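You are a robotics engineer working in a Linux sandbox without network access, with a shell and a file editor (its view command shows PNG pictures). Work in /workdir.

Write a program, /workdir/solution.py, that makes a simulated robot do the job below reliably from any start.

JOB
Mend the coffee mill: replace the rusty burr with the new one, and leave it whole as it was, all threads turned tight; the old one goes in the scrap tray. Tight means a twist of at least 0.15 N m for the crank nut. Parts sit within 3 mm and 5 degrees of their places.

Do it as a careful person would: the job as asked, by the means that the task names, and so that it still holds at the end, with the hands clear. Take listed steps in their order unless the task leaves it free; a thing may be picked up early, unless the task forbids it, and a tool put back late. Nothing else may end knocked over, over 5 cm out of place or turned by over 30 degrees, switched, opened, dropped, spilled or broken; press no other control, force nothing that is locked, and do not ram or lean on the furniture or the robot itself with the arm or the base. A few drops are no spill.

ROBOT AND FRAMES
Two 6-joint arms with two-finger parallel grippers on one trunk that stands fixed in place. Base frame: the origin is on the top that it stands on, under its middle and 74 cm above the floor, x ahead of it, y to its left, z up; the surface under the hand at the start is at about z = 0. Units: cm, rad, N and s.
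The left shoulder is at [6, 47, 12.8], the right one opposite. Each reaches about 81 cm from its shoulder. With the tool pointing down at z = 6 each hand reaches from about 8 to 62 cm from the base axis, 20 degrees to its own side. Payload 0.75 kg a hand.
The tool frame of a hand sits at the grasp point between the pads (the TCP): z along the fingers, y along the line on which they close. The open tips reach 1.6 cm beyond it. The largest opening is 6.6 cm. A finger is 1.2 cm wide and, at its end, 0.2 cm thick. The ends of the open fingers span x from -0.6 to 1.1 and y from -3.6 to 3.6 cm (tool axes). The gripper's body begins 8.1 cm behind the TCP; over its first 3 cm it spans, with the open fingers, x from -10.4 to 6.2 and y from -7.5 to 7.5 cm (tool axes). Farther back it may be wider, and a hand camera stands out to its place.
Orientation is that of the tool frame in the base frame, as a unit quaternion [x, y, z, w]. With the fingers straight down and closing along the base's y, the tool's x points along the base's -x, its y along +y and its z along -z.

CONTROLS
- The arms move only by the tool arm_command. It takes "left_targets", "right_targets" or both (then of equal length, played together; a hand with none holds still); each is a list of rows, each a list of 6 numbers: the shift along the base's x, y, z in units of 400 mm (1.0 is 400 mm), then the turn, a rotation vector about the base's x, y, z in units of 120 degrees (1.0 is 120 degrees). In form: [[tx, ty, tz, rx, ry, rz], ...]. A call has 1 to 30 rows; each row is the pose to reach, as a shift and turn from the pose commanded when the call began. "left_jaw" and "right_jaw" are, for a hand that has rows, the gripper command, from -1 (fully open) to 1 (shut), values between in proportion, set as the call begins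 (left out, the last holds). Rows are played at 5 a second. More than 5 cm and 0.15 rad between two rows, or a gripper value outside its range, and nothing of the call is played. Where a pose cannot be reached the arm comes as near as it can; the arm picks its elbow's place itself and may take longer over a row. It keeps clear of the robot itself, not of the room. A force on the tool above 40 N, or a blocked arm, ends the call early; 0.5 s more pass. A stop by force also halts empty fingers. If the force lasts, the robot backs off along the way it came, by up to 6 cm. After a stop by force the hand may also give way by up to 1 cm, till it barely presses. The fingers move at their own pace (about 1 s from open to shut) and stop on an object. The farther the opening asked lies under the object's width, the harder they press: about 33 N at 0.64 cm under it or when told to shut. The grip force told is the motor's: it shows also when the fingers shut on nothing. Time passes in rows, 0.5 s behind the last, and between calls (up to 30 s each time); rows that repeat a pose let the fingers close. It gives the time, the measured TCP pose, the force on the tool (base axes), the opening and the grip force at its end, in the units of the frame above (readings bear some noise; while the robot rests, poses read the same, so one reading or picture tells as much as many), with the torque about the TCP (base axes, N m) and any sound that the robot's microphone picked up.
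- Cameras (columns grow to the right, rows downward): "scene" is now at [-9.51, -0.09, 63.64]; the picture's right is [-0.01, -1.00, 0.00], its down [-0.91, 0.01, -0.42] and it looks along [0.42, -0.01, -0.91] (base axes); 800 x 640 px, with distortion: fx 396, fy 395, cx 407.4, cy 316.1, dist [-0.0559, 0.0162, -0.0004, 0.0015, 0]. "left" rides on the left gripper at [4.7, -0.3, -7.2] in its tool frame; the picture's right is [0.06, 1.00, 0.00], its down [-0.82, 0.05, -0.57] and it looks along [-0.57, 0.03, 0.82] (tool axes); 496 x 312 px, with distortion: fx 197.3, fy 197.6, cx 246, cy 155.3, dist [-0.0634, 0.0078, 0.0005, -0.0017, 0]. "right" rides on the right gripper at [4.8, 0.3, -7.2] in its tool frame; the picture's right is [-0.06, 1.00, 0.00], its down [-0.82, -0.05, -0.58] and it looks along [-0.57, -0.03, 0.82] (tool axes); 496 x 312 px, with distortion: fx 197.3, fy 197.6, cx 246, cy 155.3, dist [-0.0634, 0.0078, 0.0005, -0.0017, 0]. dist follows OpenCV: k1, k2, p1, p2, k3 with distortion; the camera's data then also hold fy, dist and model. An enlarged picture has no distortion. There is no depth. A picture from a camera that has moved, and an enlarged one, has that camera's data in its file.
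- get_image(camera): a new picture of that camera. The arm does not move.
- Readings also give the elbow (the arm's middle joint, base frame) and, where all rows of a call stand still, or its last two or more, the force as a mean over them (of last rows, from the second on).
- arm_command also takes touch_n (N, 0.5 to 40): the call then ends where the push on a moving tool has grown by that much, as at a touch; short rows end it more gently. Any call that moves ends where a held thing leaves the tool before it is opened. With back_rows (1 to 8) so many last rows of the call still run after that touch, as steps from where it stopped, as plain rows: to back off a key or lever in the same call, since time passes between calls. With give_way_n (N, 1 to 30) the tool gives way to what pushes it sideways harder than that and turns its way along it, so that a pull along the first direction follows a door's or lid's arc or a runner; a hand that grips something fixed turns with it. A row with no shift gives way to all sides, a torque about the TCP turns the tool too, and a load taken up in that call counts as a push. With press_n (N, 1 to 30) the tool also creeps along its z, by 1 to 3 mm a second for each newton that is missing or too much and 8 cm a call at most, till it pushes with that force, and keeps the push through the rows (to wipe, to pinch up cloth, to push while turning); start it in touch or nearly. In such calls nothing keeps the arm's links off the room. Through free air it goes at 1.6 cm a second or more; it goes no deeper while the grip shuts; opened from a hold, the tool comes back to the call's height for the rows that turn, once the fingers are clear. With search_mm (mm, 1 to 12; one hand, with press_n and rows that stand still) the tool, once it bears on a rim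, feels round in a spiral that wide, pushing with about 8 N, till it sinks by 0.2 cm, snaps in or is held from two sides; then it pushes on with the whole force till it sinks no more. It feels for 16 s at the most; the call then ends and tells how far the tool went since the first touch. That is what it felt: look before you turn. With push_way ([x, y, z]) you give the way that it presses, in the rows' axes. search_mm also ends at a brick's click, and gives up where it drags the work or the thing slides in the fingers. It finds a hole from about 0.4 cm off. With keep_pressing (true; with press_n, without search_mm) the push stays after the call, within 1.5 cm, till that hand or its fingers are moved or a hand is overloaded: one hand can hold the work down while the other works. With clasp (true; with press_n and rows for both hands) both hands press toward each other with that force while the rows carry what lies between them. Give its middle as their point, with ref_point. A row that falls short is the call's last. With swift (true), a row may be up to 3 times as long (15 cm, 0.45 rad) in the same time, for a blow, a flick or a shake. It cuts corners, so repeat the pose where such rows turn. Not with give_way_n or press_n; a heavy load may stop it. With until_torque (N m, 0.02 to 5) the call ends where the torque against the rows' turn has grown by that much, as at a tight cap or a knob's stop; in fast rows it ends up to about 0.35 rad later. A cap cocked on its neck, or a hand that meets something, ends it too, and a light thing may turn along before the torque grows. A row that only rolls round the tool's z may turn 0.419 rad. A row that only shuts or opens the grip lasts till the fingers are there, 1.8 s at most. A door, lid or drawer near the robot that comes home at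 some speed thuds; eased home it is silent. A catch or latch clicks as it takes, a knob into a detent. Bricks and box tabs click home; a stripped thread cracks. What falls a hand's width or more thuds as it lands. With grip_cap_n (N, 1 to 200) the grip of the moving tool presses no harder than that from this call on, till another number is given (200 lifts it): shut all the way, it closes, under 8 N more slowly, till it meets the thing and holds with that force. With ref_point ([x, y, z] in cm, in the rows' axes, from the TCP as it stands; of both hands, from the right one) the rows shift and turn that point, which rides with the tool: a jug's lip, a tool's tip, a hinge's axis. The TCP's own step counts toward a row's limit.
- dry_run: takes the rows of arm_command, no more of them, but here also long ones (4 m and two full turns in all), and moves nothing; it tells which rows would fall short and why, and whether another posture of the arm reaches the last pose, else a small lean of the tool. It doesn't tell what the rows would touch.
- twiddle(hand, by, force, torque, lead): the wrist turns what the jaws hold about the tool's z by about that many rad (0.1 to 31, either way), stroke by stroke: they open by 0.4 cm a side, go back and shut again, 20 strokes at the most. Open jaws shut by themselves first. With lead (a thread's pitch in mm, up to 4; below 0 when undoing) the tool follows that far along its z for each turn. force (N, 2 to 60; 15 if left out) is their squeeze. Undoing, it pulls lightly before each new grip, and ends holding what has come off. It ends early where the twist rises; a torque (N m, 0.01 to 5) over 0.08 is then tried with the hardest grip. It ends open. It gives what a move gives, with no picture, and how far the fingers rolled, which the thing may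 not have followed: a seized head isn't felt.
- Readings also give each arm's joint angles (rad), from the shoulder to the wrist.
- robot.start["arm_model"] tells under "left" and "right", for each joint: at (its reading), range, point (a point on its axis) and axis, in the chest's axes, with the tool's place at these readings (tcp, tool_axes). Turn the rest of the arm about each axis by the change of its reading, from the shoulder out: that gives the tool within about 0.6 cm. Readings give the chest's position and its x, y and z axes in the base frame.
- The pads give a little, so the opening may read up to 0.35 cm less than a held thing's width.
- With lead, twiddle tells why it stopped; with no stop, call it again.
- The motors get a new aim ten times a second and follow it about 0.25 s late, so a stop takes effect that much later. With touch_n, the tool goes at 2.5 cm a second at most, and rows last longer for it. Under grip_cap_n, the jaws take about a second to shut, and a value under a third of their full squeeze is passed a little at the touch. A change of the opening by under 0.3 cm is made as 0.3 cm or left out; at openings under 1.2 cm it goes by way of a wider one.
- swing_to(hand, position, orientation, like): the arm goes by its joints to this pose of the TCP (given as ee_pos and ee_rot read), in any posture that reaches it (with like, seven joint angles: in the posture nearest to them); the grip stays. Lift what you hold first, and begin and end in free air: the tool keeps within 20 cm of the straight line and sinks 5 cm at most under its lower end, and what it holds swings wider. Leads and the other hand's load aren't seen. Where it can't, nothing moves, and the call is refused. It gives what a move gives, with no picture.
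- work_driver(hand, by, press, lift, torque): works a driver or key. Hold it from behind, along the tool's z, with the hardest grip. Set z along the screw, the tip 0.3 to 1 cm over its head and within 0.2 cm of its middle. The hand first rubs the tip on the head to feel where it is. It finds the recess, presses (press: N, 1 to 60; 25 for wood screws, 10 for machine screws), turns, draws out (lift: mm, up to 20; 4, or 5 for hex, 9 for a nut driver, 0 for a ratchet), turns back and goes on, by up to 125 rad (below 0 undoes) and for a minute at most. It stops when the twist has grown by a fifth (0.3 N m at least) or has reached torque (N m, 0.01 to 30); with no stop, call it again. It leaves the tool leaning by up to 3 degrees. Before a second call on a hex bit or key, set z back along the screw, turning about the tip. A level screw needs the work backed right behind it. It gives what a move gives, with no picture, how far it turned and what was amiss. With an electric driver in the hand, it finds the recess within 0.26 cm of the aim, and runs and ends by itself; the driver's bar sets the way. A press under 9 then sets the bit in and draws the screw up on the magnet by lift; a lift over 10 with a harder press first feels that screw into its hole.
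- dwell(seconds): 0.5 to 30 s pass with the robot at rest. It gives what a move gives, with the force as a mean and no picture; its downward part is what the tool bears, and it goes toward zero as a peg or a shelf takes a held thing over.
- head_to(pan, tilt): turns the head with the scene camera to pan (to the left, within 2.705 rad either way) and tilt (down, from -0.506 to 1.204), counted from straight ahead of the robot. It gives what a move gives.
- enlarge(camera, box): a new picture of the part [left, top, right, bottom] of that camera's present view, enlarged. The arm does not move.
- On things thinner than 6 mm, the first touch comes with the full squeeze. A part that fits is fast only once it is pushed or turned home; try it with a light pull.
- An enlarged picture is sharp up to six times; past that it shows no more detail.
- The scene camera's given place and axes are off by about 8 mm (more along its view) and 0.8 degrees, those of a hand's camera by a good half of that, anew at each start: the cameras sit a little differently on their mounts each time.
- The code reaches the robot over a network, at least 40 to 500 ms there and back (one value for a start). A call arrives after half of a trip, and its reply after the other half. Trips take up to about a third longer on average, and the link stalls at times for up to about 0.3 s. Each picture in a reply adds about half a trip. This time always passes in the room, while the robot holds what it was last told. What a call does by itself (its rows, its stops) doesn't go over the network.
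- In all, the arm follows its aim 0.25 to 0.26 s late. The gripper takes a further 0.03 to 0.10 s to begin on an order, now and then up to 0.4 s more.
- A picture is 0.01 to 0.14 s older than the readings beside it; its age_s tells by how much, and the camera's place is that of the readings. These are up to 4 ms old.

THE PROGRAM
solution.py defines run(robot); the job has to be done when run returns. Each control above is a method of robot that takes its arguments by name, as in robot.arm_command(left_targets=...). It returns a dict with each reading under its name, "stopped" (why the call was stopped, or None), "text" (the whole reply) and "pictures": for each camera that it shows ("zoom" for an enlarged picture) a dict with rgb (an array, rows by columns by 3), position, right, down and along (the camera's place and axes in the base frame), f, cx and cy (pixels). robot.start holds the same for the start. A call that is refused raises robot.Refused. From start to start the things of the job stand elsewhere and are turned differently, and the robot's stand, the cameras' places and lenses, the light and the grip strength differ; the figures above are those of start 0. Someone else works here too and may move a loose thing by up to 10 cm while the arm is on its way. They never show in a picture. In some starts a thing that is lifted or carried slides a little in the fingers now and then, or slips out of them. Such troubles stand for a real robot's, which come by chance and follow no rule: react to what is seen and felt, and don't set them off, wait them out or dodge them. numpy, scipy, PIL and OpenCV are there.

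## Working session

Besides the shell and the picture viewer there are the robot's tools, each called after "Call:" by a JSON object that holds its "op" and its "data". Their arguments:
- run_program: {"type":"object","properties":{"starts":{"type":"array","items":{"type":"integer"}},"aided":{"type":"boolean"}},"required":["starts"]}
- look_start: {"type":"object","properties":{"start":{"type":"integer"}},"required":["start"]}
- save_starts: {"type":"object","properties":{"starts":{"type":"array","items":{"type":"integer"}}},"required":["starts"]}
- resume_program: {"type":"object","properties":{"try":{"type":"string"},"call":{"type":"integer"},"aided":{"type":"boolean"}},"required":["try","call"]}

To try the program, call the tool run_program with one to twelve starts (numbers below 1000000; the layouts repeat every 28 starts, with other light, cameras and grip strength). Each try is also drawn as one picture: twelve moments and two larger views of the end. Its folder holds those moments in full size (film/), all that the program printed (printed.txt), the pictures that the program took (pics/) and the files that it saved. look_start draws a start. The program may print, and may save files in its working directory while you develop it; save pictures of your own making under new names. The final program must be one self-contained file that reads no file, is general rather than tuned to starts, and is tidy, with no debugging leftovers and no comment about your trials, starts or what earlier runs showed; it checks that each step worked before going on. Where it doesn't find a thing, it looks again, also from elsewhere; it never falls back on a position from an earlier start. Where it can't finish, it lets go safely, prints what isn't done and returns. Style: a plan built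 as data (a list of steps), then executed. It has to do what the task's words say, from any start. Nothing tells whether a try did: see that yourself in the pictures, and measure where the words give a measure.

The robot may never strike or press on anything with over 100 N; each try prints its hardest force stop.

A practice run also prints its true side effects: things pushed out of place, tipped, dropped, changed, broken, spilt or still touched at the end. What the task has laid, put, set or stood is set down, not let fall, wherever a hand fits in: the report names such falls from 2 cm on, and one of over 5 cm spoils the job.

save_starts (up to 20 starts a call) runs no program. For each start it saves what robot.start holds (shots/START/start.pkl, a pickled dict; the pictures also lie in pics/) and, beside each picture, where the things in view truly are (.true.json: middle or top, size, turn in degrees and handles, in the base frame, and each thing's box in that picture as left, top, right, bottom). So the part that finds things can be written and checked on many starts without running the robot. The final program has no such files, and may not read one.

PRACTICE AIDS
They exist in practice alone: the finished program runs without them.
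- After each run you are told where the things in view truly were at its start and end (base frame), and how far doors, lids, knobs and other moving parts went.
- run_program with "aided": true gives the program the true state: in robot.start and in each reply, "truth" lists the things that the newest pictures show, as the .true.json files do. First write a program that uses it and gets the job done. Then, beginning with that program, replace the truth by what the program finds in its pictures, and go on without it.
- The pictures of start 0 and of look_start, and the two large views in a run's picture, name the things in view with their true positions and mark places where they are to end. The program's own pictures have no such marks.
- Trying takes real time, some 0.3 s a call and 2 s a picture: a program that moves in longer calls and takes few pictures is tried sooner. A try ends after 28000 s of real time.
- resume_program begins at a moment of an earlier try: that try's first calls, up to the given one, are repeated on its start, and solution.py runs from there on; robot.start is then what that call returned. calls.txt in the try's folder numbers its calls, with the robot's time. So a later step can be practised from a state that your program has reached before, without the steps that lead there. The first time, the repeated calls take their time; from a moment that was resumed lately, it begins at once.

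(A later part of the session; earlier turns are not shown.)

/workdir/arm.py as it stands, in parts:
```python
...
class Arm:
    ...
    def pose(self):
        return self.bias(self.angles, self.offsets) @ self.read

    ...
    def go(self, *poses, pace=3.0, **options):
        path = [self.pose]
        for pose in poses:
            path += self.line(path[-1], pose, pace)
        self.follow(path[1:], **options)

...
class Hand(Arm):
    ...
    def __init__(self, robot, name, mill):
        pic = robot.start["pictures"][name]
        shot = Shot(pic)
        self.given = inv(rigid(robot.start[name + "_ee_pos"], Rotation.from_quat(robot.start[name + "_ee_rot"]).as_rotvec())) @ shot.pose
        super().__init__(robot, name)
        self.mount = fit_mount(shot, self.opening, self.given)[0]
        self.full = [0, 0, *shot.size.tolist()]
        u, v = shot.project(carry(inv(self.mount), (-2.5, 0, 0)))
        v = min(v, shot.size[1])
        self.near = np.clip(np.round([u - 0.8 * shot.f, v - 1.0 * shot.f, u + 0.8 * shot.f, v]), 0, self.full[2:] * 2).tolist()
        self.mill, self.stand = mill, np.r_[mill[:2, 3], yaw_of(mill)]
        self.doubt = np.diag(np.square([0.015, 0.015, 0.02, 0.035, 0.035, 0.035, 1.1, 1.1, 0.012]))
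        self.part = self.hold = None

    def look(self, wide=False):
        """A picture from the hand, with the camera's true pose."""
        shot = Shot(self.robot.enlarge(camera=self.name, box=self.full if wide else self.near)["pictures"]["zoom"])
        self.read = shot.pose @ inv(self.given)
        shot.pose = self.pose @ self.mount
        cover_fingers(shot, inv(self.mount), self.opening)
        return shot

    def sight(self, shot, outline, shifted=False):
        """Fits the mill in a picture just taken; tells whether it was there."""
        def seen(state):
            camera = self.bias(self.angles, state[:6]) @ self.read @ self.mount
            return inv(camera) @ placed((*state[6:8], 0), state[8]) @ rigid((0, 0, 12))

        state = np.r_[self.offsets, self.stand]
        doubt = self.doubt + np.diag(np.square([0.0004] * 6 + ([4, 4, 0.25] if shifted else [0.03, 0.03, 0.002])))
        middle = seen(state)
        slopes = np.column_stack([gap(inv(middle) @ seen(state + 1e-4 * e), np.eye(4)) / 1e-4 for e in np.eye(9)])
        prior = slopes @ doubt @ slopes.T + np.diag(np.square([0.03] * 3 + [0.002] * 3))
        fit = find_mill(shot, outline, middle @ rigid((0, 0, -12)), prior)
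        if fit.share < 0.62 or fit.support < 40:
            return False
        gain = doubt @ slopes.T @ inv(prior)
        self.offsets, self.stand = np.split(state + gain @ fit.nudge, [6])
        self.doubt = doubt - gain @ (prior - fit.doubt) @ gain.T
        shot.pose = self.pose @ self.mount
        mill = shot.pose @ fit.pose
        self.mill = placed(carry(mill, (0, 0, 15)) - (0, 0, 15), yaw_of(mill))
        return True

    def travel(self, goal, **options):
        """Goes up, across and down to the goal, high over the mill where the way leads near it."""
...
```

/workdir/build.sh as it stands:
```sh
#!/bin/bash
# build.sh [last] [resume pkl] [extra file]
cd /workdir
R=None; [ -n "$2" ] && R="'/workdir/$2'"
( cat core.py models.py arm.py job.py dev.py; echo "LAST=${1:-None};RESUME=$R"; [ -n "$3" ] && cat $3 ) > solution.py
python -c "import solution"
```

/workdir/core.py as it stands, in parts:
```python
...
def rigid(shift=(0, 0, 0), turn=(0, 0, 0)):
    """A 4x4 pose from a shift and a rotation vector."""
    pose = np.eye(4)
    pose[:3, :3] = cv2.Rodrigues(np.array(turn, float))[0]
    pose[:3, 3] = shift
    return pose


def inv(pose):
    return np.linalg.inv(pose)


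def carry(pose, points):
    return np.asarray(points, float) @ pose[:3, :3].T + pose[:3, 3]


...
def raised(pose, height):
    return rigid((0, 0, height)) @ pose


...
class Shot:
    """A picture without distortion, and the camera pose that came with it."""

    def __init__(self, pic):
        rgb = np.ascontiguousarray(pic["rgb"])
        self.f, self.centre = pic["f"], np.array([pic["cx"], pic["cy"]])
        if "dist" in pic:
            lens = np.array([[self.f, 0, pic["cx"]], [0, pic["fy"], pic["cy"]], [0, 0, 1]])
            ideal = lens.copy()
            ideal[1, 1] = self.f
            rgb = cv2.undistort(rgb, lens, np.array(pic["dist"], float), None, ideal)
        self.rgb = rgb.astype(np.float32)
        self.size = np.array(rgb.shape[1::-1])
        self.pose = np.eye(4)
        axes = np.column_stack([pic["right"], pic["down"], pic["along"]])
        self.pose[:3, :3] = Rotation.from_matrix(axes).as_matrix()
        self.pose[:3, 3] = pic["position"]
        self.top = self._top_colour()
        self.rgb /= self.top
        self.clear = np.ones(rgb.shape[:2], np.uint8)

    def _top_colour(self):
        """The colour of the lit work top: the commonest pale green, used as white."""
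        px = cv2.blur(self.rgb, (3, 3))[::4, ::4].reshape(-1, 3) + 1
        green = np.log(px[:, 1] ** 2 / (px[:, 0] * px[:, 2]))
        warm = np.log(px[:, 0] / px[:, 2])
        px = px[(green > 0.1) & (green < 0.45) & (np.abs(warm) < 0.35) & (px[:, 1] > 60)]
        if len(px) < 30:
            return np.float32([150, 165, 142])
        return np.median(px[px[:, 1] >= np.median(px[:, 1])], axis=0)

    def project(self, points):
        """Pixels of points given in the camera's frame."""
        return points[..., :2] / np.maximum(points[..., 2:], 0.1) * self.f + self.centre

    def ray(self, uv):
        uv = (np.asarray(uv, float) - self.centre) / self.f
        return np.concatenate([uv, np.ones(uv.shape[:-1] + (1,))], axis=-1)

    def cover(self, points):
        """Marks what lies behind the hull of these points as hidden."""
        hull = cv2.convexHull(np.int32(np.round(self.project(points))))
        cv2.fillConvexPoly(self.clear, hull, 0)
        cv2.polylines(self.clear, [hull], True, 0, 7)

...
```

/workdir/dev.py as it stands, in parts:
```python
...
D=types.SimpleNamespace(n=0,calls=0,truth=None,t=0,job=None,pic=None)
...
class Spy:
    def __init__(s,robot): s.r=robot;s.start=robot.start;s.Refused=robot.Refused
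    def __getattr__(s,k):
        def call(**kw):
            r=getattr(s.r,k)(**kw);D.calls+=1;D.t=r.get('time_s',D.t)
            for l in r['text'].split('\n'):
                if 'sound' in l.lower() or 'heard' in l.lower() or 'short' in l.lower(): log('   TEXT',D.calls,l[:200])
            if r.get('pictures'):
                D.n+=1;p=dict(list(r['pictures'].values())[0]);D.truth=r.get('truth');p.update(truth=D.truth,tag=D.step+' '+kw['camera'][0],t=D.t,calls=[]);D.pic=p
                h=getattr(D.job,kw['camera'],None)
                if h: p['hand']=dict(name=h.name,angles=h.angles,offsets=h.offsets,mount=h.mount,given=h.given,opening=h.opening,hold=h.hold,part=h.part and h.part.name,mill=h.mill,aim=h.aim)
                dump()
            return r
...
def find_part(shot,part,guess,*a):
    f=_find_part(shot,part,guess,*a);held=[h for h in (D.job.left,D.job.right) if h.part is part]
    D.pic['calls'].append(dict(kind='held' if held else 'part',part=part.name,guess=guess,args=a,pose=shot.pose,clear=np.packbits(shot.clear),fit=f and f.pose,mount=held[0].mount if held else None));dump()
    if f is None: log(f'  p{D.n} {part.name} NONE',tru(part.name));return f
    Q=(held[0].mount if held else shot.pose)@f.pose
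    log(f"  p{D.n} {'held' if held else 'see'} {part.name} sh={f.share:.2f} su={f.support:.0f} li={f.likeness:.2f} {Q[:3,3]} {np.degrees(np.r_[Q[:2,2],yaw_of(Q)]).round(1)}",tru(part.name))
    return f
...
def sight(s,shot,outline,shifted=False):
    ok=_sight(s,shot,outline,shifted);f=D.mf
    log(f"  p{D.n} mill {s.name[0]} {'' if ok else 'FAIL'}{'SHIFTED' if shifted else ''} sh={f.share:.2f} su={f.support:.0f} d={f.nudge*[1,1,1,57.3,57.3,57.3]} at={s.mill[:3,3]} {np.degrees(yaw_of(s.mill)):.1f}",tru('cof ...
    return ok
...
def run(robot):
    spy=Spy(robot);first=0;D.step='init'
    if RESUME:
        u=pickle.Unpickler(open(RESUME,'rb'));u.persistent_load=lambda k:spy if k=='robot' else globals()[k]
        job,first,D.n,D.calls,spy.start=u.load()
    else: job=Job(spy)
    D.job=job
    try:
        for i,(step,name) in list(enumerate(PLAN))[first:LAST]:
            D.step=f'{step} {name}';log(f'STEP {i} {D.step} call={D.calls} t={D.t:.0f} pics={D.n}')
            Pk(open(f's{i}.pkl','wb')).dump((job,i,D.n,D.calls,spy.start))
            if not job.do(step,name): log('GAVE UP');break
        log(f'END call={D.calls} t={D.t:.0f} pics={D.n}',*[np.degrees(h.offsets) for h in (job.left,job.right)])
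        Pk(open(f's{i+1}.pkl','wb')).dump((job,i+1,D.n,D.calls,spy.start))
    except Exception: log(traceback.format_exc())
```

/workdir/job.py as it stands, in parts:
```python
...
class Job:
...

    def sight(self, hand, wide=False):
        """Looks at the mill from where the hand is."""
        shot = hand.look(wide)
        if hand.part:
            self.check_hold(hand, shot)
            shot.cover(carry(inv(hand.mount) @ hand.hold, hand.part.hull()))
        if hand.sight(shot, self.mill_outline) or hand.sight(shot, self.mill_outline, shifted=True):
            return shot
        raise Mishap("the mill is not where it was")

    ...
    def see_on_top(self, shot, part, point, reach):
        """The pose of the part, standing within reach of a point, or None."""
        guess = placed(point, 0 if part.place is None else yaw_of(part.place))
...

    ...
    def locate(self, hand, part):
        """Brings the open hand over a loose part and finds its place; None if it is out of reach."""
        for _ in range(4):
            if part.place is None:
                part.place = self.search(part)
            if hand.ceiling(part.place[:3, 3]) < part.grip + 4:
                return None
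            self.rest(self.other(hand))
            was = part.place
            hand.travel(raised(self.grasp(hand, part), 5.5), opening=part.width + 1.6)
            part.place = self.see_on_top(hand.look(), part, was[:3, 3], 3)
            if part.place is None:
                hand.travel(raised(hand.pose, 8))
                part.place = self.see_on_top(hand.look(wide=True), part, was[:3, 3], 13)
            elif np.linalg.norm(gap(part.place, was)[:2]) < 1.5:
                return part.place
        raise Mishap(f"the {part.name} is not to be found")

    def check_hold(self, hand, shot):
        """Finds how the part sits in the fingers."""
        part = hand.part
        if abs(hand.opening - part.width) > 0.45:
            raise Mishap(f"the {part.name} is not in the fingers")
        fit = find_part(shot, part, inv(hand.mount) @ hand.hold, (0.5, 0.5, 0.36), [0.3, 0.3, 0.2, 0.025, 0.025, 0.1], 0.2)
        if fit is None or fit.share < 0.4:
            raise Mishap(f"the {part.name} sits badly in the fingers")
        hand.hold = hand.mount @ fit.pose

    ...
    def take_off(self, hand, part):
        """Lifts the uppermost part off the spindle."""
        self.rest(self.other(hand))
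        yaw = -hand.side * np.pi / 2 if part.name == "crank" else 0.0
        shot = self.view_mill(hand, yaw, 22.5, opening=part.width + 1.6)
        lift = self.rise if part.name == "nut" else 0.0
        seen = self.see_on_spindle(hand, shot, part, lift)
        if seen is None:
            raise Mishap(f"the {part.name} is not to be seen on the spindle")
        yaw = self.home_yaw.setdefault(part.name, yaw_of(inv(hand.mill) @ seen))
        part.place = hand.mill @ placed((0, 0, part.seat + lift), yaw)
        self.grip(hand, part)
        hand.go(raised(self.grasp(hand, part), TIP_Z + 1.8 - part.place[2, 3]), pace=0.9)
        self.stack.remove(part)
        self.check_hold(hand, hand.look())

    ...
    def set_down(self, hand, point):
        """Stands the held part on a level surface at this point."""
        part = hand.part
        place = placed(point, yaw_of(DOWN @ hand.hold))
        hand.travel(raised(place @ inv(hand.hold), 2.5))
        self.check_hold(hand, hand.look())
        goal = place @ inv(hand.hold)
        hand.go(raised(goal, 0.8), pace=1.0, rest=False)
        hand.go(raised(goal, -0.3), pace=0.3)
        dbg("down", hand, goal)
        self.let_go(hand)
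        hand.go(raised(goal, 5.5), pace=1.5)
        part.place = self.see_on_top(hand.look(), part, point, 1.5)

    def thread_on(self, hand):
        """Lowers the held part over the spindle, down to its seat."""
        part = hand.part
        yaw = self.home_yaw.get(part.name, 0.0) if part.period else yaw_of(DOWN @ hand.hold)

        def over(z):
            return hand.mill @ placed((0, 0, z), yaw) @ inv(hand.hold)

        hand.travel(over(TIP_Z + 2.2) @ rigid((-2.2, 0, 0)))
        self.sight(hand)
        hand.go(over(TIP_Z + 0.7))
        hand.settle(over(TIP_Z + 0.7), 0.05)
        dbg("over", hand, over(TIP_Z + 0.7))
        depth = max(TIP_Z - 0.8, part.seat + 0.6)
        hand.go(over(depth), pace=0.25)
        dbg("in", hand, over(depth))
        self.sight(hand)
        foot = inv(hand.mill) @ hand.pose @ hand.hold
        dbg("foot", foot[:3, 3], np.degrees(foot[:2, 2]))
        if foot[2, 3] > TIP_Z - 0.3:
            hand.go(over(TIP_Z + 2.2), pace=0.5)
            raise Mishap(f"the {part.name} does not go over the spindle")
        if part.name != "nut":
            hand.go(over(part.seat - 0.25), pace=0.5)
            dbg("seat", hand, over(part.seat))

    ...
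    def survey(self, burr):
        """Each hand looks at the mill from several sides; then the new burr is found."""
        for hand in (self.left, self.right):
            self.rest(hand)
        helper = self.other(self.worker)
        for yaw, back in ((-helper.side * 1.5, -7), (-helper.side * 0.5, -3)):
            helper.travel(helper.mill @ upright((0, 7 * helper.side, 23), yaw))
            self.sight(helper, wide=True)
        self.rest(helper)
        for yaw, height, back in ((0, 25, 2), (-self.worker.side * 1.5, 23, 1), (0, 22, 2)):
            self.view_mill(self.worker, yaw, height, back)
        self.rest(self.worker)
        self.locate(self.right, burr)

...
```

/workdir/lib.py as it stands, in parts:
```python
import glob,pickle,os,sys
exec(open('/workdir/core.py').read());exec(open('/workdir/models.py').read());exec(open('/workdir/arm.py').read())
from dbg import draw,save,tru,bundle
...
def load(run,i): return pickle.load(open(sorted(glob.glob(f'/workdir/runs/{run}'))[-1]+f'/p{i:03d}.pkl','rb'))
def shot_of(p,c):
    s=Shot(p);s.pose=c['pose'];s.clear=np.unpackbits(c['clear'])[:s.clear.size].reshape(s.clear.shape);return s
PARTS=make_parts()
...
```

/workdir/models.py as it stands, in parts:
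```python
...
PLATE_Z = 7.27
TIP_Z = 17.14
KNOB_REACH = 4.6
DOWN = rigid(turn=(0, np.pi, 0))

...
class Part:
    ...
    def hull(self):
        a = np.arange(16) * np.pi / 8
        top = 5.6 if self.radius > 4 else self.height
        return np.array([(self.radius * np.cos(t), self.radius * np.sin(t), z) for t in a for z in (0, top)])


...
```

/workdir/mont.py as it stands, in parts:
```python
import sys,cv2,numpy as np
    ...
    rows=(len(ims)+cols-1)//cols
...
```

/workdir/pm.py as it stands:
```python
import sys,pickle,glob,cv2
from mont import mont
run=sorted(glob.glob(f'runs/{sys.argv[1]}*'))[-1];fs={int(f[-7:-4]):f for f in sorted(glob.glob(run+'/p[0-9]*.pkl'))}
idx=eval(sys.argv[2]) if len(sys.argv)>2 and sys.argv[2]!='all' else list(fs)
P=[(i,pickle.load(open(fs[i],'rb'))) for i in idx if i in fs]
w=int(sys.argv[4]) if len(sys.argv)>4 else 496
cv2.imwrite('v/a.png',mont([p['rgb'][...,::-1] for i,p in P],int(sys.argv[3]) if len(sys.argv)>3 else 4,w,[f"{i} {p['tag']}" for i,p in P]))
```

View /workdir/v/a.png

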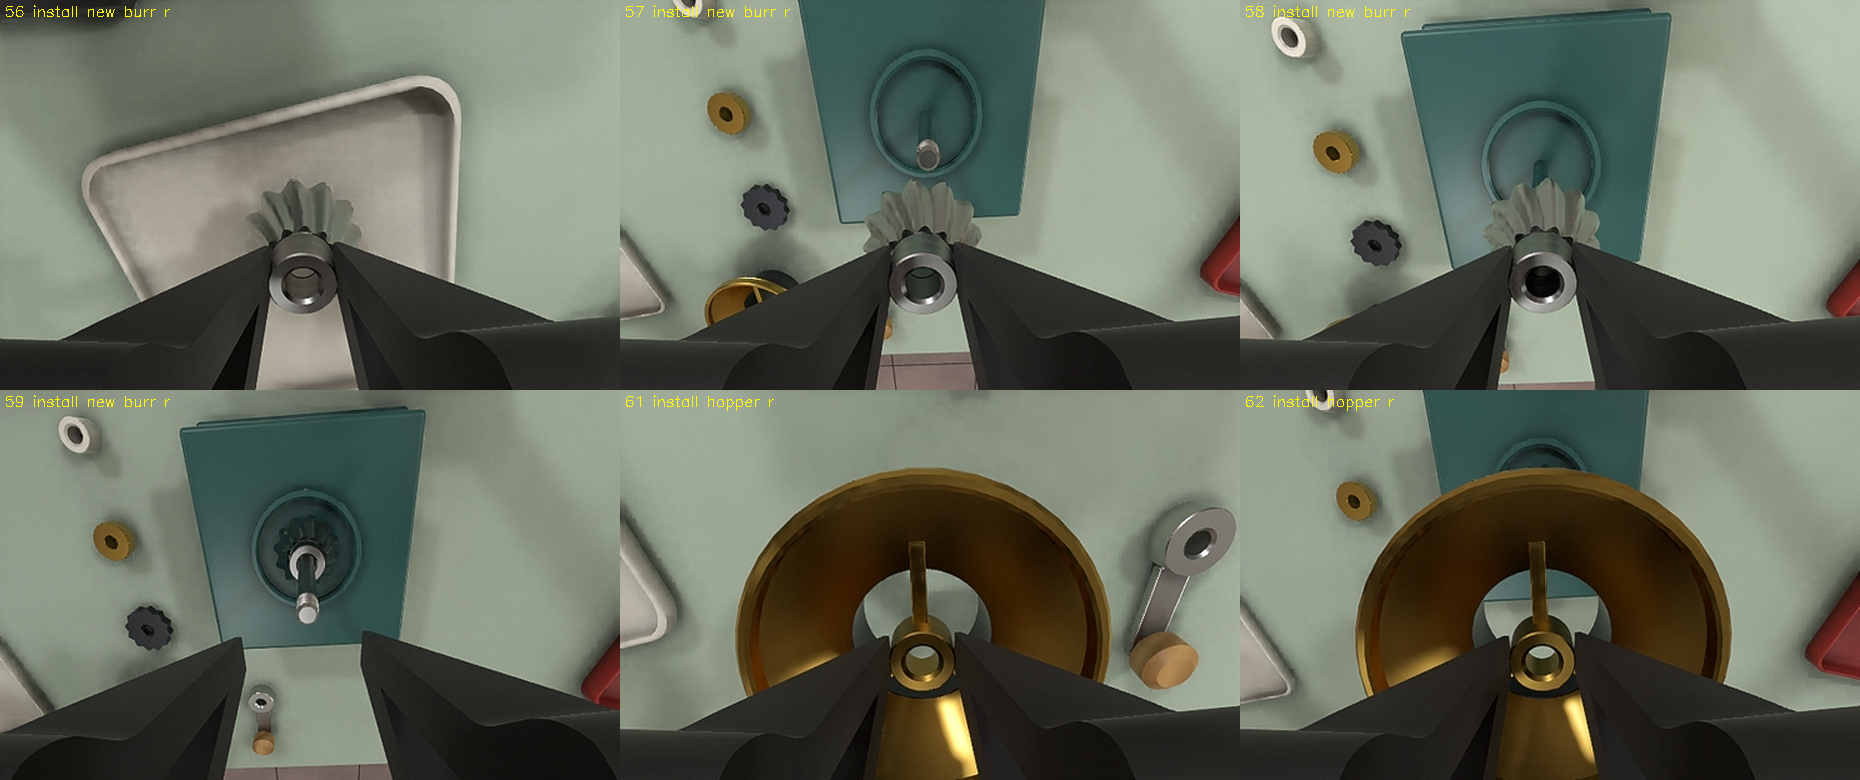

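```bash
cd /workdir && python - <<'E'
s=open('arm.py').read()
s=s.replace('''        self.full = [0, 0, *shot.size.tolist()]
        u, v = shot.project(carry(inv(self.mount), (-2.5, 0, 0)))
        v = min(v, shot.size[1])
        self.near = np.clip(np.round([u - 0.8 * shot.f, v - 1.0 * shot.f, u + 0.8 * shot.f, v]), 0, self.full[2:] * 2).tolist()
''','''        self.lens = shot
''')
s=s.replace('''    def look(self, wide=False):
        """A picture from the hand, with the camera's true pose."""
        shot = Shot(self.robot.enlarge(camera=self.name, box=self.full if wide else self.near)["pictures"]["zoom"])
''','''    def look(self, points, margin):
        """A picture from the hand of these points and a margin round them, with the camera's true pose."""
        points = carry(inv(self.pose @ self.mount), points)
        box = self.lens.box_round(points, margin)
        shot = Shot(self.robot.enlarge(camera=self.name, box=box)["pictures"]["zoom"], self.lens.top)
''')
open('arm.py','w').write(s)
s=open('core.py').read()
s=s.replace("def __init__(self, pic):","def __init__(self, pic, top=None):")
s=s.replace("self.top = self._top_colour()","self.top = self._top_colour(np.float32([150, 165, 142]) if top is None else top)")
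s=s.replace("def _top_colour(self):","def _top_colour(self, usual):")
s=s.replace("""        if len(px) < 30:
            return np.float32([150, 165, 142])
""","""        if len(px) < 300:
            return usual
""")
s=s.replace('''    def ray(self, uv):
        uv = (np.asarray(uv, float) - self.centre) / self.f
        return np.concatenate([uv, np.ones(uv.shape[:-1] + (1,))], axis=-1)
''','''    def box_round(self, points, margin):
        """The part of the picture that shows these points and so many cm round them."""
        uv, room = self.project(points), margin * self.f / np.maximum(points[:, 2:], 3)
        low, high = np.clip([(uv - room).min(axis=0), (uv + room).max(axis=0)], 0, self.size)
        half = self.size / 2 * max(*((high - low) / self.size), 0.2)
        middle = np.clip((low + high) / 2, half, self.size - half)
        return np.r_[middle - half, middle + half].round().tolist()
''')
open('core.py','w').write(s)
s=open('job.py').read()
s=s.replace('''    def sight(self, hand, wide=False):
        """Looks at the mill from where the hand is."""
        shot = hand.look(wide)
        if hand.part:
            self.check_hold(hand, shot)
            shot.cover(carry(inv(hand.mount) @ hand.hold, hand.part.hull()))
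''','''    def sight(self, hand, margin=1.0):
        """Looks at the mill from where the hand is."""
        shot = hand.look(carry(hand.mill, MILL_HULL), margin)
        if hand.part:
            self.check_hold(hand)
            shot.cover(carry(inv(hand.mount) @ hand.hold, hand.part.hull()))
''')
s=s.replace("self.sight(helper, wide=True)","self.sight(helper, 5)")
s=s.replace("""            part.place = self.see_on_top(hand.look(), part, was[:3, 3], 3)
            if part.place is None:
                hand.travel(raised(hand.pose, 8))
                part.place = self.see_on_top(hand.look(wide=True), part, was[:3, 3], 13)
""","""            part.place = self.see_on_top(hand.look(carry(was, part.hull()), 3), part, was[:3, 3], 3)
            if part.place is None:
                hand.travel(raised(hand.pose, 8))
                part.place = self.see_on_top(hand.look(carry(was, part.hull()), 13), part, was[:3, 3], 13)
""")
s=s.replace("def check_hold(self, hand, shot):","def check_hold(self, hand):")
s=s.replace('''        fit = find_part(shot, part, inv(hand.mount) @ hand.hold''','''        shot = hand.look(carry(hand.pose @ hand.hold, part.hull()), 0.5)
        fit = find_part(shot, part, inv(hand.mount) @ hand.hold''')
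s=s.replace("self.check_hold(hand, hand.look())","self.check_hold(hand)")
s=s.replace("part.place = self.see_on_top(hand.look(), part, point, 1.5)","part.place = self.see_on_top(hand.look(carry(place, part.hull()), 2), part, point, 1.5)")
s=s.replace("rigid((-2.2, 0, 0)))","rigid((0 if part.name == 'hopper' else -2.2, 0, 0)))")
open('job.py','w').write(s)
s=open('models.py').read()
s=s.replace("DOWN = rigid","MILL_HULL = [(x, y, z) for x in (-6.3, 6.3) for y in (-6.3, 6.3) for z in (0, PLATE_Z)] + [(1, 0, 18), (-1, 0, 18)]\nDOWN = rigid")
s=s.replace("""        return np.array([(self.radius * np.cos(t), self.radius * np.sin(t), z) for t in a for z in (0, top)])
""","""        discs = [(0, self.radius, 0), (0, self.radius, top)] + [(KNOB_REACH, 1.1, z) for z in (0, 3.1) if self.name == "crank"]
        return np.array([(r * np.cos(t), y + r * np.sin(t), z) for t in a for y, r, z in discs])
""")
open('models.py','w').write(s)
s=open('dev.py').read()
s=s.replace("        job,first,D.n,D.calls,spy.start=u.load()\n","        job,first,D.n,D.calls,spy.start=u.load()\n        for h in (job.left,job.right): h.lens=Shot(spy.start['pictures'][h.name])\n")
s=s.replace("p['hand']=dict(","p['top']=h.lens.top;p['hand']=dict(")
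s=s.replace("if h: p['top']","if h: p['top']")
open('dev.py','w').write(s)
s=open('lib.py').read()
s=s.replace("s=Shot(p);s.pose=c['pose']","s=Shot(p,p.get('top'));s.pose=c['pose']")
open('lib.py','w').write(s)
E
grep -n "look(\|wide" job.py arm.py; sed -n 225,229p runs/020_start0/calls.txt | cut -c1-150; ./build.sh 15 runs/020_start0/s9.pkl
```

```text
job.py:57:        shot = hand.look(carry(hand.mill, MILL_HULL), margin)
job.py:121:            part.place = self.see_on_top(hand.look(carry(was, part.hull()), 3), part, was[:3, 3], 3)
job.py:124:                part.place = self.see_on_top(hand.look(carry(was, part.hull()), 13), part, was[:3, 3], 13)
job.py:134:        shot = hand.look(carry(hand.pose @ hand.hold, part.hull()), 0.5)
job.py:250:        part.place = self.see_on_top(hand.look(carry(place, part.hull()), 2), part, point, 1.5)
arm.py:175:    def look(self, points, margin):
225 429.6 s arm_command
226 431.8 s arm_command
227 432.0 s enlarge
228 436.1 s arm_command
229 436.2 s enlarge
```

```bash
cd /workdir && python - <<'E'
s=open('job.py').read()
s=s.replace('''        shot = hand.look(carry(hand.mill, MILL_HULL), margin)
        if hand.part:
            self.check_hold(hand)
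            shot.cover(''','''        if hand.part:
            self.check_hold(hand)
        shot = hand.look(carry(hand.mill, MILL_HULL), margin)
        if hand.part:
            shot.cover(''')
open('job.py','w').write(s)
E
./build.sh 15 runs/020_start0/s9.pkl
```

```text
(no output)
```

Call:
{"op": "resume_program", "data": {"try": "020_start0", "call": 227, "aided": true}}

```text
start 0: the program ran to its end; ended at 470 s after 23 calls; force stops 0; side effects: burr hopper is still touched; picture: runs/021_start0/film.png
truly, at the start (base frame, cm): coffee mill middle [14.5, -5.0, 8.6], turned 90.0 degrees; new burr middle [22.8, -38.3, 1.9], turned 80.0 degrees; bean hopper middle [14.5, -5.0, 10.1], turned 90.0 degrees; setting ring middle [14.5, -5.0, 14.0], turned 90.0 degrees; mill crank middle [14.5, -2.8, 16.0], turned 90.0 degrees; crank nut middle [14.5, -5.0, 16.7], turned 90.0 degrees; rusty burr middle [14.5, -5.0, 8.8], turned 90.0 degrees; scrap tray top [25.3, 27.7, 0.4], turned 75.0 degrees; scrap tray middle [25.3, 27.7, 1.3], turned 75.0 degrees; spares tray middle [25.5, -38.5, 0.8], turned 99.0 degrees
truly, at the end (base frame, cm): coffee mill middle [14.5, -5.0, 8.6], turned 90.0 degrees; new burr middle [14.5, -5.0, 8.8], turned 66.0 degrees; bean hopper middle [14.5, -5.0, 22.2], turned 90.0 degrees; spacer sleeve middle [8.1, -19.0, 0.9], turned 90.0 degrees; setting ring middle [21.3, -18.7, 0.5], turned 90.0 degrees; crank nut middle [14.3, -18.9, 0.9], turned 112.0 degrees; rusty burr middle [24.6, 26.8, 1.9], turned 90.0 degrees; scrap tray top [25.3, 27.7, 0.4], turned 75.0 degrees; scrap tray middle [25.3, 27.7, 1.3], turned 75.0 degrees; coffee mill leaflet middle [-24.7, -13.0, 13.3], turned 88.0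 degrees; spares tray middle [25.5, -38.5, 0.8], turned 99.0 degrees
install hopper: the mill is not where it was
install hopper: the mill is not where it was
install hopper: the mill is not where it was
```

```bash
cd /workdir; cut -c1-170 runs/021_start0/log.txt | head -14; python pm.py 021_start0 '[60,61,63]' 3 620
```

```text
STEP 9 install hopper call=227 t=0 pics=59
  p60 see hopper sh=0.79 su=195 li=0.99 [ 30.49 -20.64  -0.03] [-0.2  0.  -1.4] TRUE [29.9, -20.3, 2.8] y89 t0 z0.0
 at r c232 t=442 p=[ 30.67 -20.53   5.46] err=[ 0.03  0.11  0.28  0.3  -0.12  0.28] F=[3.7 4.5 0.3] Tz=0.04 o=3.23 g=0.1  
 shut r c233 t=444 p=[ 30.71 -20.52   5.43] yaw=-1 F=[7.2 7.4 4.7] Tz=0.01 o=1.76 g=12.7  
  p61 held hopper sh=0.71 su=117 li=1.00 [ 0.26 -0.03  5.5 ] [  0.1   0.4 179.8] TRUE [29.9, -20.3, 5.7] y89 t0 z2.9
  p62 held hopper sh=0.78 su=129 li=1.00 [ 0.26 -0.04  5.5 ] [  0.    0.6 179.8] TRUE [14.7, -5.2, 22.1] y90 t0 z19.2
  p63 mill r FAIL sh=1.00 su=21 d=[-0.    0.02 -0.02  0.01 -0.01 -0.02] at=[15.13 -5.07  0.01] 0.1 TRUE [14.5, -5.0, 8.6] y90 t0 z0.0
  p63 mill r FAILSHIFTED sh=1.00 su=21 d=[-0.01  0.02 -0.02 -0.01 -0.01  0.03] at=[15.13 -5.07  0.01] 0.1 TRUE [14.5, -5.0, 8.6] y90 t0 z0.0
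 MISHAP install hopper the mill is not where it was
  p64 held hopper sh=0.80 su=131 li=1.00 [ 0.26 -0.04  5.5 ] [  0.    0.6 179.6] TRUE [14.7, -5.0, 22.2] y90 t0 z19.3
  p65 mill r FAIL sh=1.00 su=21 d=[ 0.02  0.01 -0.01  0.01 -0.02  0.  ] at=[15.13 -5.07  0.01] 0.1 TRUE [14.5, -5.0, 8.6] y90 t0 z0.0
  p65 mill r FAILSHIFTED sh=0.67 su=33 d=[-5.5   0.   -0.01  0.07  0.    0.17] at=[15.13 -5.07  0.01] 0.1 TRUE [14.5, -5.0, 8.6] y90 t0 z0.0
 MISHAP install hopper the mill is not where it was
  p66 held hopper sh=0.80 su=131 li=1.00 [ 0.26 -0.05  5.5 ] [  0.    0.6 179.9] TRUE [14.5, -5.0, 22.2] y90 t0 z19.4
```

View /workdir/v/a.png

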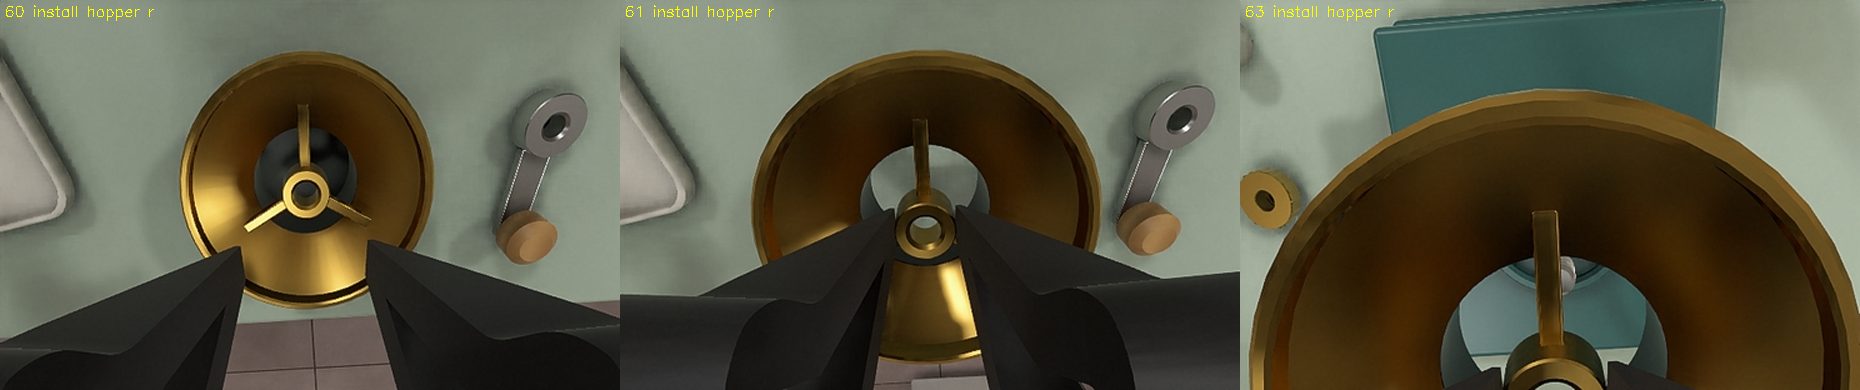

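```bash
cd /workdir && python - <<'E'
s=open('job.py').read()
s=s.replace('''        hand.travel(over(TIP_Z + 2.2) @ rigid((0 if part.name == 'hopper' else -2.2, 0, 0)))
        self.sight(hand)
''','''        hand.travel(over(TIP_Z + 2.2) @ rigid((0, 8 * hand.side, 0) if part.name == "hopper" else (-2.2, 0, 0)))
        self.sight(hand)
        hand.go(over(TIP_Z + 2.2))
''')
open('job.py','w').write(s)
s=open('arm.py').read()
s=s.replace("fit.support < 40","fit.support < (60 if shifted else 15)")
open('arm.py','w').write(s)
s=open('models.py').read()
s=s.replace("(-6.3, 6.3)","(-6.7, 6.7)")
open('models.py','w').write(s)
E
./build.sh 15 runs/020_start0/s9.pkl
```

```text
(no output)
```

Call:
{"op": "resume_program", "data": {"try": "020_start0", "call": 227, "aided": true}}

```text
start 0: the program ran to its end; ended at 864 s after 229 calls; force stops 0; side effects: none; picture: runs/022_start0/film.png
truly, at the start (base frame, cm): coffee mill middle [14.5, -5.0, 8.6], turned 90.0 degrees; new burr middle [22.8, -38.3, 1.9], turned 80.0 degrees; bean hopper middle [14.5, -5.0, 10.1], turned 90.0 degrees; setting ring middle [14.5, -5.0, 14.0], turned 90.0 degrees; mill crank middle [14.5, -2.8, 16.0], turned 90.0 degrees; crank nut middle [14.5, -5.0, 16.7], turned 90.0 degrees; rusty burr middle [14.5, -5.0, 8.8], turned 90.0 degrees; scrap tray top [25.3, 27.7, 0.4], turned 75.0 degrees; scrap tray middle [25.3, 27.7, 1.3], turned 75.0 degrees; spares tray middle [25.5, -38.5, 0.8], turned 99.0 degrees
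truly, at the end (base frame, cm): coffee mill middle [14.5, -5.0, 8.6], turned 90.0 degrees; new burr middle [14.5, -5.0, 8.8], turned 66.0 degrees; bean hopper middle [14.5, -5.0, 10.1], turned 89.0 degrees; setting ring middle [14.5, -5.0, 14.0], turned 89.0 degrees; mill crank middle [14.5, -2.8, 16.0], turned 89.0 degrees; crank nut middle [14.5, -5.0, 16.7], turned 88.0 degrees; rusty burr middle [24.6, 26.8, 1.9], turned 90.0 degrees; scrap tray top [25.3, 27.7, 0.4], turned 75.0 degrees; scrap tray middle [25.3, 27.7, 1.3], turned 75.0 degrees; spares tray middle [25.5, -38.5, 0.8], turned 99.0 degrees
install crank: stopped in row 5 (right hand): the held thing left the tool; the commanded pose is now the measured one
install crank: the fingers do not get round the crank
```

```bash
cd /workdir; cut -c1-175 runs/022_start0/log.txt | sed -n '/STEP 12/,$p' | grep -v "mill r  sh" | sed 's/TRUE \[14.5, -5.0/T[/' | head -110
```

```text
STEP 12 install crank call=293 t=540 pics=80
  p81 see crank sh=0.67 su=104 li=0.98 [ 29.47 -10.17  -0.22] [ -0.1  -0.2 -92.3] TRUE [31.1, -10.0, 1.5] y-2 t3 z-0.2
 at r c297 t=549 p=[ 29.53 -10.33   1.75] err=[-0.09 -0.15  0.12  0.26  0.11 -0.07] F=[-3.3 -4.3 -2.9] Tz=0.01 o=4.05 g=0.1  
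 shut r c298 t=551 p=[ 29.57 -10.31   1.77] yaw=-2 F=[2.5 2.6 0.6] Tz=-0.02 o=2.35 g=13.0  
 MISHAP install crank stopped in row 5 (right hand): the held thing left the tool; the commanded pose is now the measured one
  p82 see crank sh=0.66 su=103 li=0.99 [ 29.13 -11.    -0.18] [ -0.1  -0.3 -84.3] TRUE [30.8, -10.5, 1.5] y5 t3 z-0.2
 at r c313 t=579 p=[ 29.38 -11.01   2.36] err=[ 0.1  -0.03  0.69  0.25 -0.3   0.04] F=[ 1.2  1.4 -2.1] Tz=-0.02 o=3.89 g=0.0  
 MISHAP install crank the fingers do not get round the crank
  p83 see crank sh=0.70 su=108 li=0.99 [ 29.09 -10.99  -0.24] [ -0.1   0.2 -84.9] TRUE [30.8, -10.5, 1.5] y5 t3 z-0.2
 at r c327 t=605 p=[ 29.21 -10.96   2.1 ] err=[-0.02  0.01  0.49 -0.1   0.04  0.18] F=[ 4.5  6.2 -0.1] Tz=-0.04 o=3.89 g=0.1  
 shut r c328 t=607 p=[ 29.25 -10.95   2.05] yaw=5 F=[ 1.9  4.2 -0.5] Tz=0.0 o=2.35 g=12.3  
  p84 held crank sh=0.66 su=93 li=0.74 [0.12 0.02 2.35] [ -0.   -0.5 -89.7] TRUE [30.6, -10.6, 4.8] y5 t3 z3.1
  p85 held crank sh=0.65 su=91 li=0.93 [0.09 0.01 2.39] [  0.3  -0.3 -89.9] TRUE [14.6, -0.8, 21.5] y90 t4 z19.7
 over r c341 t=630 p=[15.15 -4.87 20.42] err=[ 0.06  0.01  0.21 -0.1   0.16  0.17] F=[0.7 8.8 5. ] Tz=0.01 o=2.35 g=12.8  
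 in r c342 t=632 p=[15.15 -4.92 18.93] err=[ 0.06 -0.03  0.22 -0.02  0.24  0.12] F=[-0.1  3.2  0.4] Tz=-0.03 o=2.35 g=12.7  
  p87 held crank sh=0.66 su=92 li=0.88 [0.31 0.   2.13] [ -1.4   0.1 -89.6] TRUE [14.5, -2.8, 18.3] y90 t3 z16.6
 foot [-0.03  0.01 16.8 ] [-0.25  1.65]
 seat r c345 t=635 p=[15.14 -4.83 16.56] err=[ 0.06 -0.03 -0.03 -0.26  0.24  0.18] F=[2.2 9.2 3.4] Tz=0.01 o=2.35 g=12.5  
  p89 see crank sh=0.70 su=88 li=0.92 [15.05 -5.   14.49] [0.3 3.2 0.6] TRUE [14.5, -2.7, 15.9] y90 t5 z14.1
 sits [-0.01 -0.    0.03]
STEP 13 install nut call=348 t=638 pics=89
  p90 see nut sh=0.73 su=65 li=0.98 [ 14.63 -19.06   0.06] [0.1 0.  0.2] TRUE [14.3, -18.9, 0.9] y112 t0 z0.0
 at r c358 t=660 p=[ 14.72 -19.26   2.09] err=[-0.06 -0.2   0.13  0.27 -0.18  0.3 ] F=[-0.9  1.  -1.4] Tz=-0.03 o=4.07 g=0.0  
 shut r c359 t=662 p=[ 14.82 -19.29   2.09] yaw=0 F=[1.7 2.3 0.1] Tz=-0.05 o=2.35 g=12.5  
  p91 held nut sh=0.66 su=50 li=1.00 [0.04 0.01 2.18] [   1.5    0.  -179.6] TRUE [14.3, -19.4, 3.8] y113 t0 z3.0
  p92 held nut sh=0.62 su=47 li=1.00 [0.03 0.01 2.18] [   1.7    0.3 -179.6] TRUE [16.8, -4.5, 19.9] y112 t2 z19.0
 over r c372 t=684 p=[15.21 -5.02 20.06] err=[ 0.06  0.07  0.03  0.07 -0.29  0.04] F=[ 0.1 -1.5 -1.1] Tz=0.01 o=2.35 g=12.2  
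 in r c373 t=686 p=[15.22 -5.01 18.97] err=[ 0.07  0.07  0.31  0.18 -0.19 -0.  ] F=[1.4 4.5 4.9] Tz=-0.03 o=2.35 g=12.8  
  p94 held nut sh=0.64 su=49 li=1.00 [0.02 0.01 2.18] [   2.2    0.5 -179.6] TRUE [14.5, -4.9, 17.8] y112 t2 z16.9
 foot [ 0.12  0.11 16.78] [-0.82  0.07]
STEP 14 tighten nut call=375 t=686 pics=95
  p96 see nut sh=0.76 su=69 li=1.00 [14.94 -5.02 16.58] [ 0.4 -0.2 -0.1] T[, 17.5] y111 t0 z16.6
 nut 0.71 0.75 [-0.07  0.21 -0.4 ]
 shut r c381 t=697 p=[14.97 -5.05 18.61] yaw=160 F=[-1.4 -0.6  0.3] Tz=-0.06 o=2.53 g=18.6  
 turned r c382 t=702 p=[15.11 -5.25 18.49] yaw=-80 F=[ -1.  -17.   -0.1] Tz=0.03 o=2.51 g=18.3  
  p97 see nut sh=0.71 su=64 li=1.00 [14.92 -5.06 16.49] [ 0.2 -0.2 -0.1] T[, 17.4] y-128 t0 z16.6
 nut 0.62 0.68 [ 0.28  0.12 -0.04]
 shut r c390 t=717 p=[14.89 -5.04 18.35] yaw=160 F=[-1.1 -1.3 -0.1] Tz=-0.02 o=2.35 g=19.0  
 turned r c391 t=722 p=[15.12 -5.36 18.26] yaw=-80 F=[ -0.2 -13.2   0.6] Tz=0.04 o=2.35 g=19.1  
  p98 see nut sh=0.67 su=61 li=1.00 [15.05 -5.1  16.56] [ 0.1 -0.  -0.1] T[, 17.3] y-13 t0 z16.5
 nut 0.7 0.6 [0.18 0.14 0.06]
 shut r c398 t=735 p=[14.96 -5.07 18.35] yaw=160 F=[0.7 4.9 6.1] Tz=0.0 o=2.49 g=18.7  
 turned r c399 t=740 p=[15.11 -5.37 18.1 ] yaw=-80 F=[ -1.7 -11.6   0.1] Tz=0.08 o=2.35 g=18.9  
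  p99 see nut sh=0.71 su=64 li=1.00 [15.   -5.07 16.41] [-0.1  0.  -0.1] T[, 17.2] y123 t0 z16.4
 nut 0.54 0.53 [0.36 0.07 0.28]
 shut r c404 t=748 p=[15.   -5.08 18.51] yaw=160 F=[0.9 3.3 8.5] Tz=0.0 o=2.49 g=18.0  
 turned r c405 t=753 p=[15.1  -5.37 18.28] yaw=-80 F=[ -1.7 -16.7  -0.6] Tz=0.04 o=2.35 g=19.7  
  p100 see nut sh=0.71 su=64 li=1.00 [14.97 -5.08 16.29] [ 0.2 -0.1 -0.1] T[, 17.2] y-102 t0 z16.3
 nut 0.42 0.45 [0.29 0.08 0.22]
 shut r c412 t=766 p=[14.88 -5.06 18.32] yaw=160 F=[0.5 3.7 9.2] Tz=0.03 o=2.49 g=17.9  
 turned r c413 t=771 p=[15.08 -5.45 18.  ] yaw=-80 F=[ -2.  -18.1   0. ] Tz=0.07 o=2.35 g=19.3  
  p101 see nut sh=0.75 su=67 li=1.00 [14.9  -5.06 16.15] [ 0.3 -0.2 -0.1] T[, 17.1] y33 t0 z16.2
 nut 0.28 0.38 [0.31 0.18 0.22]
 shut r c421 t=786 p=[14.91 -5.07 18.01] yaw=160 F=[-1.   1.9  0.8] Tz=-0.01 o=2.49 g=19.4  
 turned r c422 t=791 p=[15.11 -5.43 17.8 ] yaw=-80 F=[ -0.8 -13.8  -1.3] Tz=0.03 o=2.35 g=19.0  
  p102 see nut sh=0.75 su=67 li=1.00 [14.95 -5.08 16.13] [-0.  -0.2 -0.1] T[, 17.0] y167 t0 z16.2
 nut 0.26 0.3 [0.28 0.06 0.04]
 shut r c429 t=804 p=[14.97 -5.1  17.94] yaw=160 F=[ 2.7 10.2 10.3] Tz=-0.01 o=2.49 g=17.0  
 turned r c430 t=809 p=[15.09 -5.37 17.76] yaw=-80 F=[ 0.  -8.5 -1.6] Tz=0.05 o=2.35 g=17.3  
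  p103 see nut sh=0.69 su=62 li=1.00 [14.98 -5.1  16.07] [ 0.  -0.1 -0.1] T[, 16.9] y-58 t0 z16.1
 nut 0.21 0.23 [ 0.29  0.14 -0.1 ]
 shut r c436 t=820 p=[14.97 -5.12 18.03] yaw=160 F=[ 0.2 -4.4 -0.4] Tz=0.02 o=2.49 g=17.5  
 turned r c437 t=825 p=[15.1  -5.38 17.76] yaw=-80 F=[-0.3 -8.4 -2.1] Tz=0.05 o=2.35 g=19.5  
  p104 see nut sh=0.71 su=64 li=1.00 [14.92 -5.09 15.95] [ 0.2 -0.  -0.1] T[, 16.9] y77 t0 z16.0
 nut 0.08 0.15 [ 0.26  0.19 -0.09]
 shut r c443 t=835 p=[15.03 -5.14 17.94] yaw=160 F=[1.  5.9 7.5] Tz=0.0 o=2.51 g=17.8  
 turned r c444 t=841 p=[15.09 -5.37 17.7 ] yaw=-80 F=[ -0.2 -13.8  -1.2] Tz=0.01 o=2.35 g=19.1  
  p105 see nut sh=0.75 su=68 li=1.00 [14.9  -5.07 15.83] [ 0.6 -0.2 -0.1] T[, 16.8] y-148 t0 z15.9
 nut -0.04 0.08 [ 0.31  0.12 -0.06]
 shut r c451 t=854 p=[14.94 -5.11 17.76] yaw=160 F=[0.3 7.  2.8] Tz=-0.02 o=2.49 g=17.8  
 turned r c452 t=857 p=[15.31 -5.1  17.59] yaw=21 F=[-1.   2.   2.7] Tz=-0.31 o=2.38 g=19.3 stopped in row 14 (right hand): the torque grew by the amount asked; the commanded 
END call=456 t=864 pics=106 [ 0.2   0.08 -0.06 -2.47 -0.36 -0.6 ] [ 0.23  0.57 -0.07 -2.   -0.81 -2.72]
```

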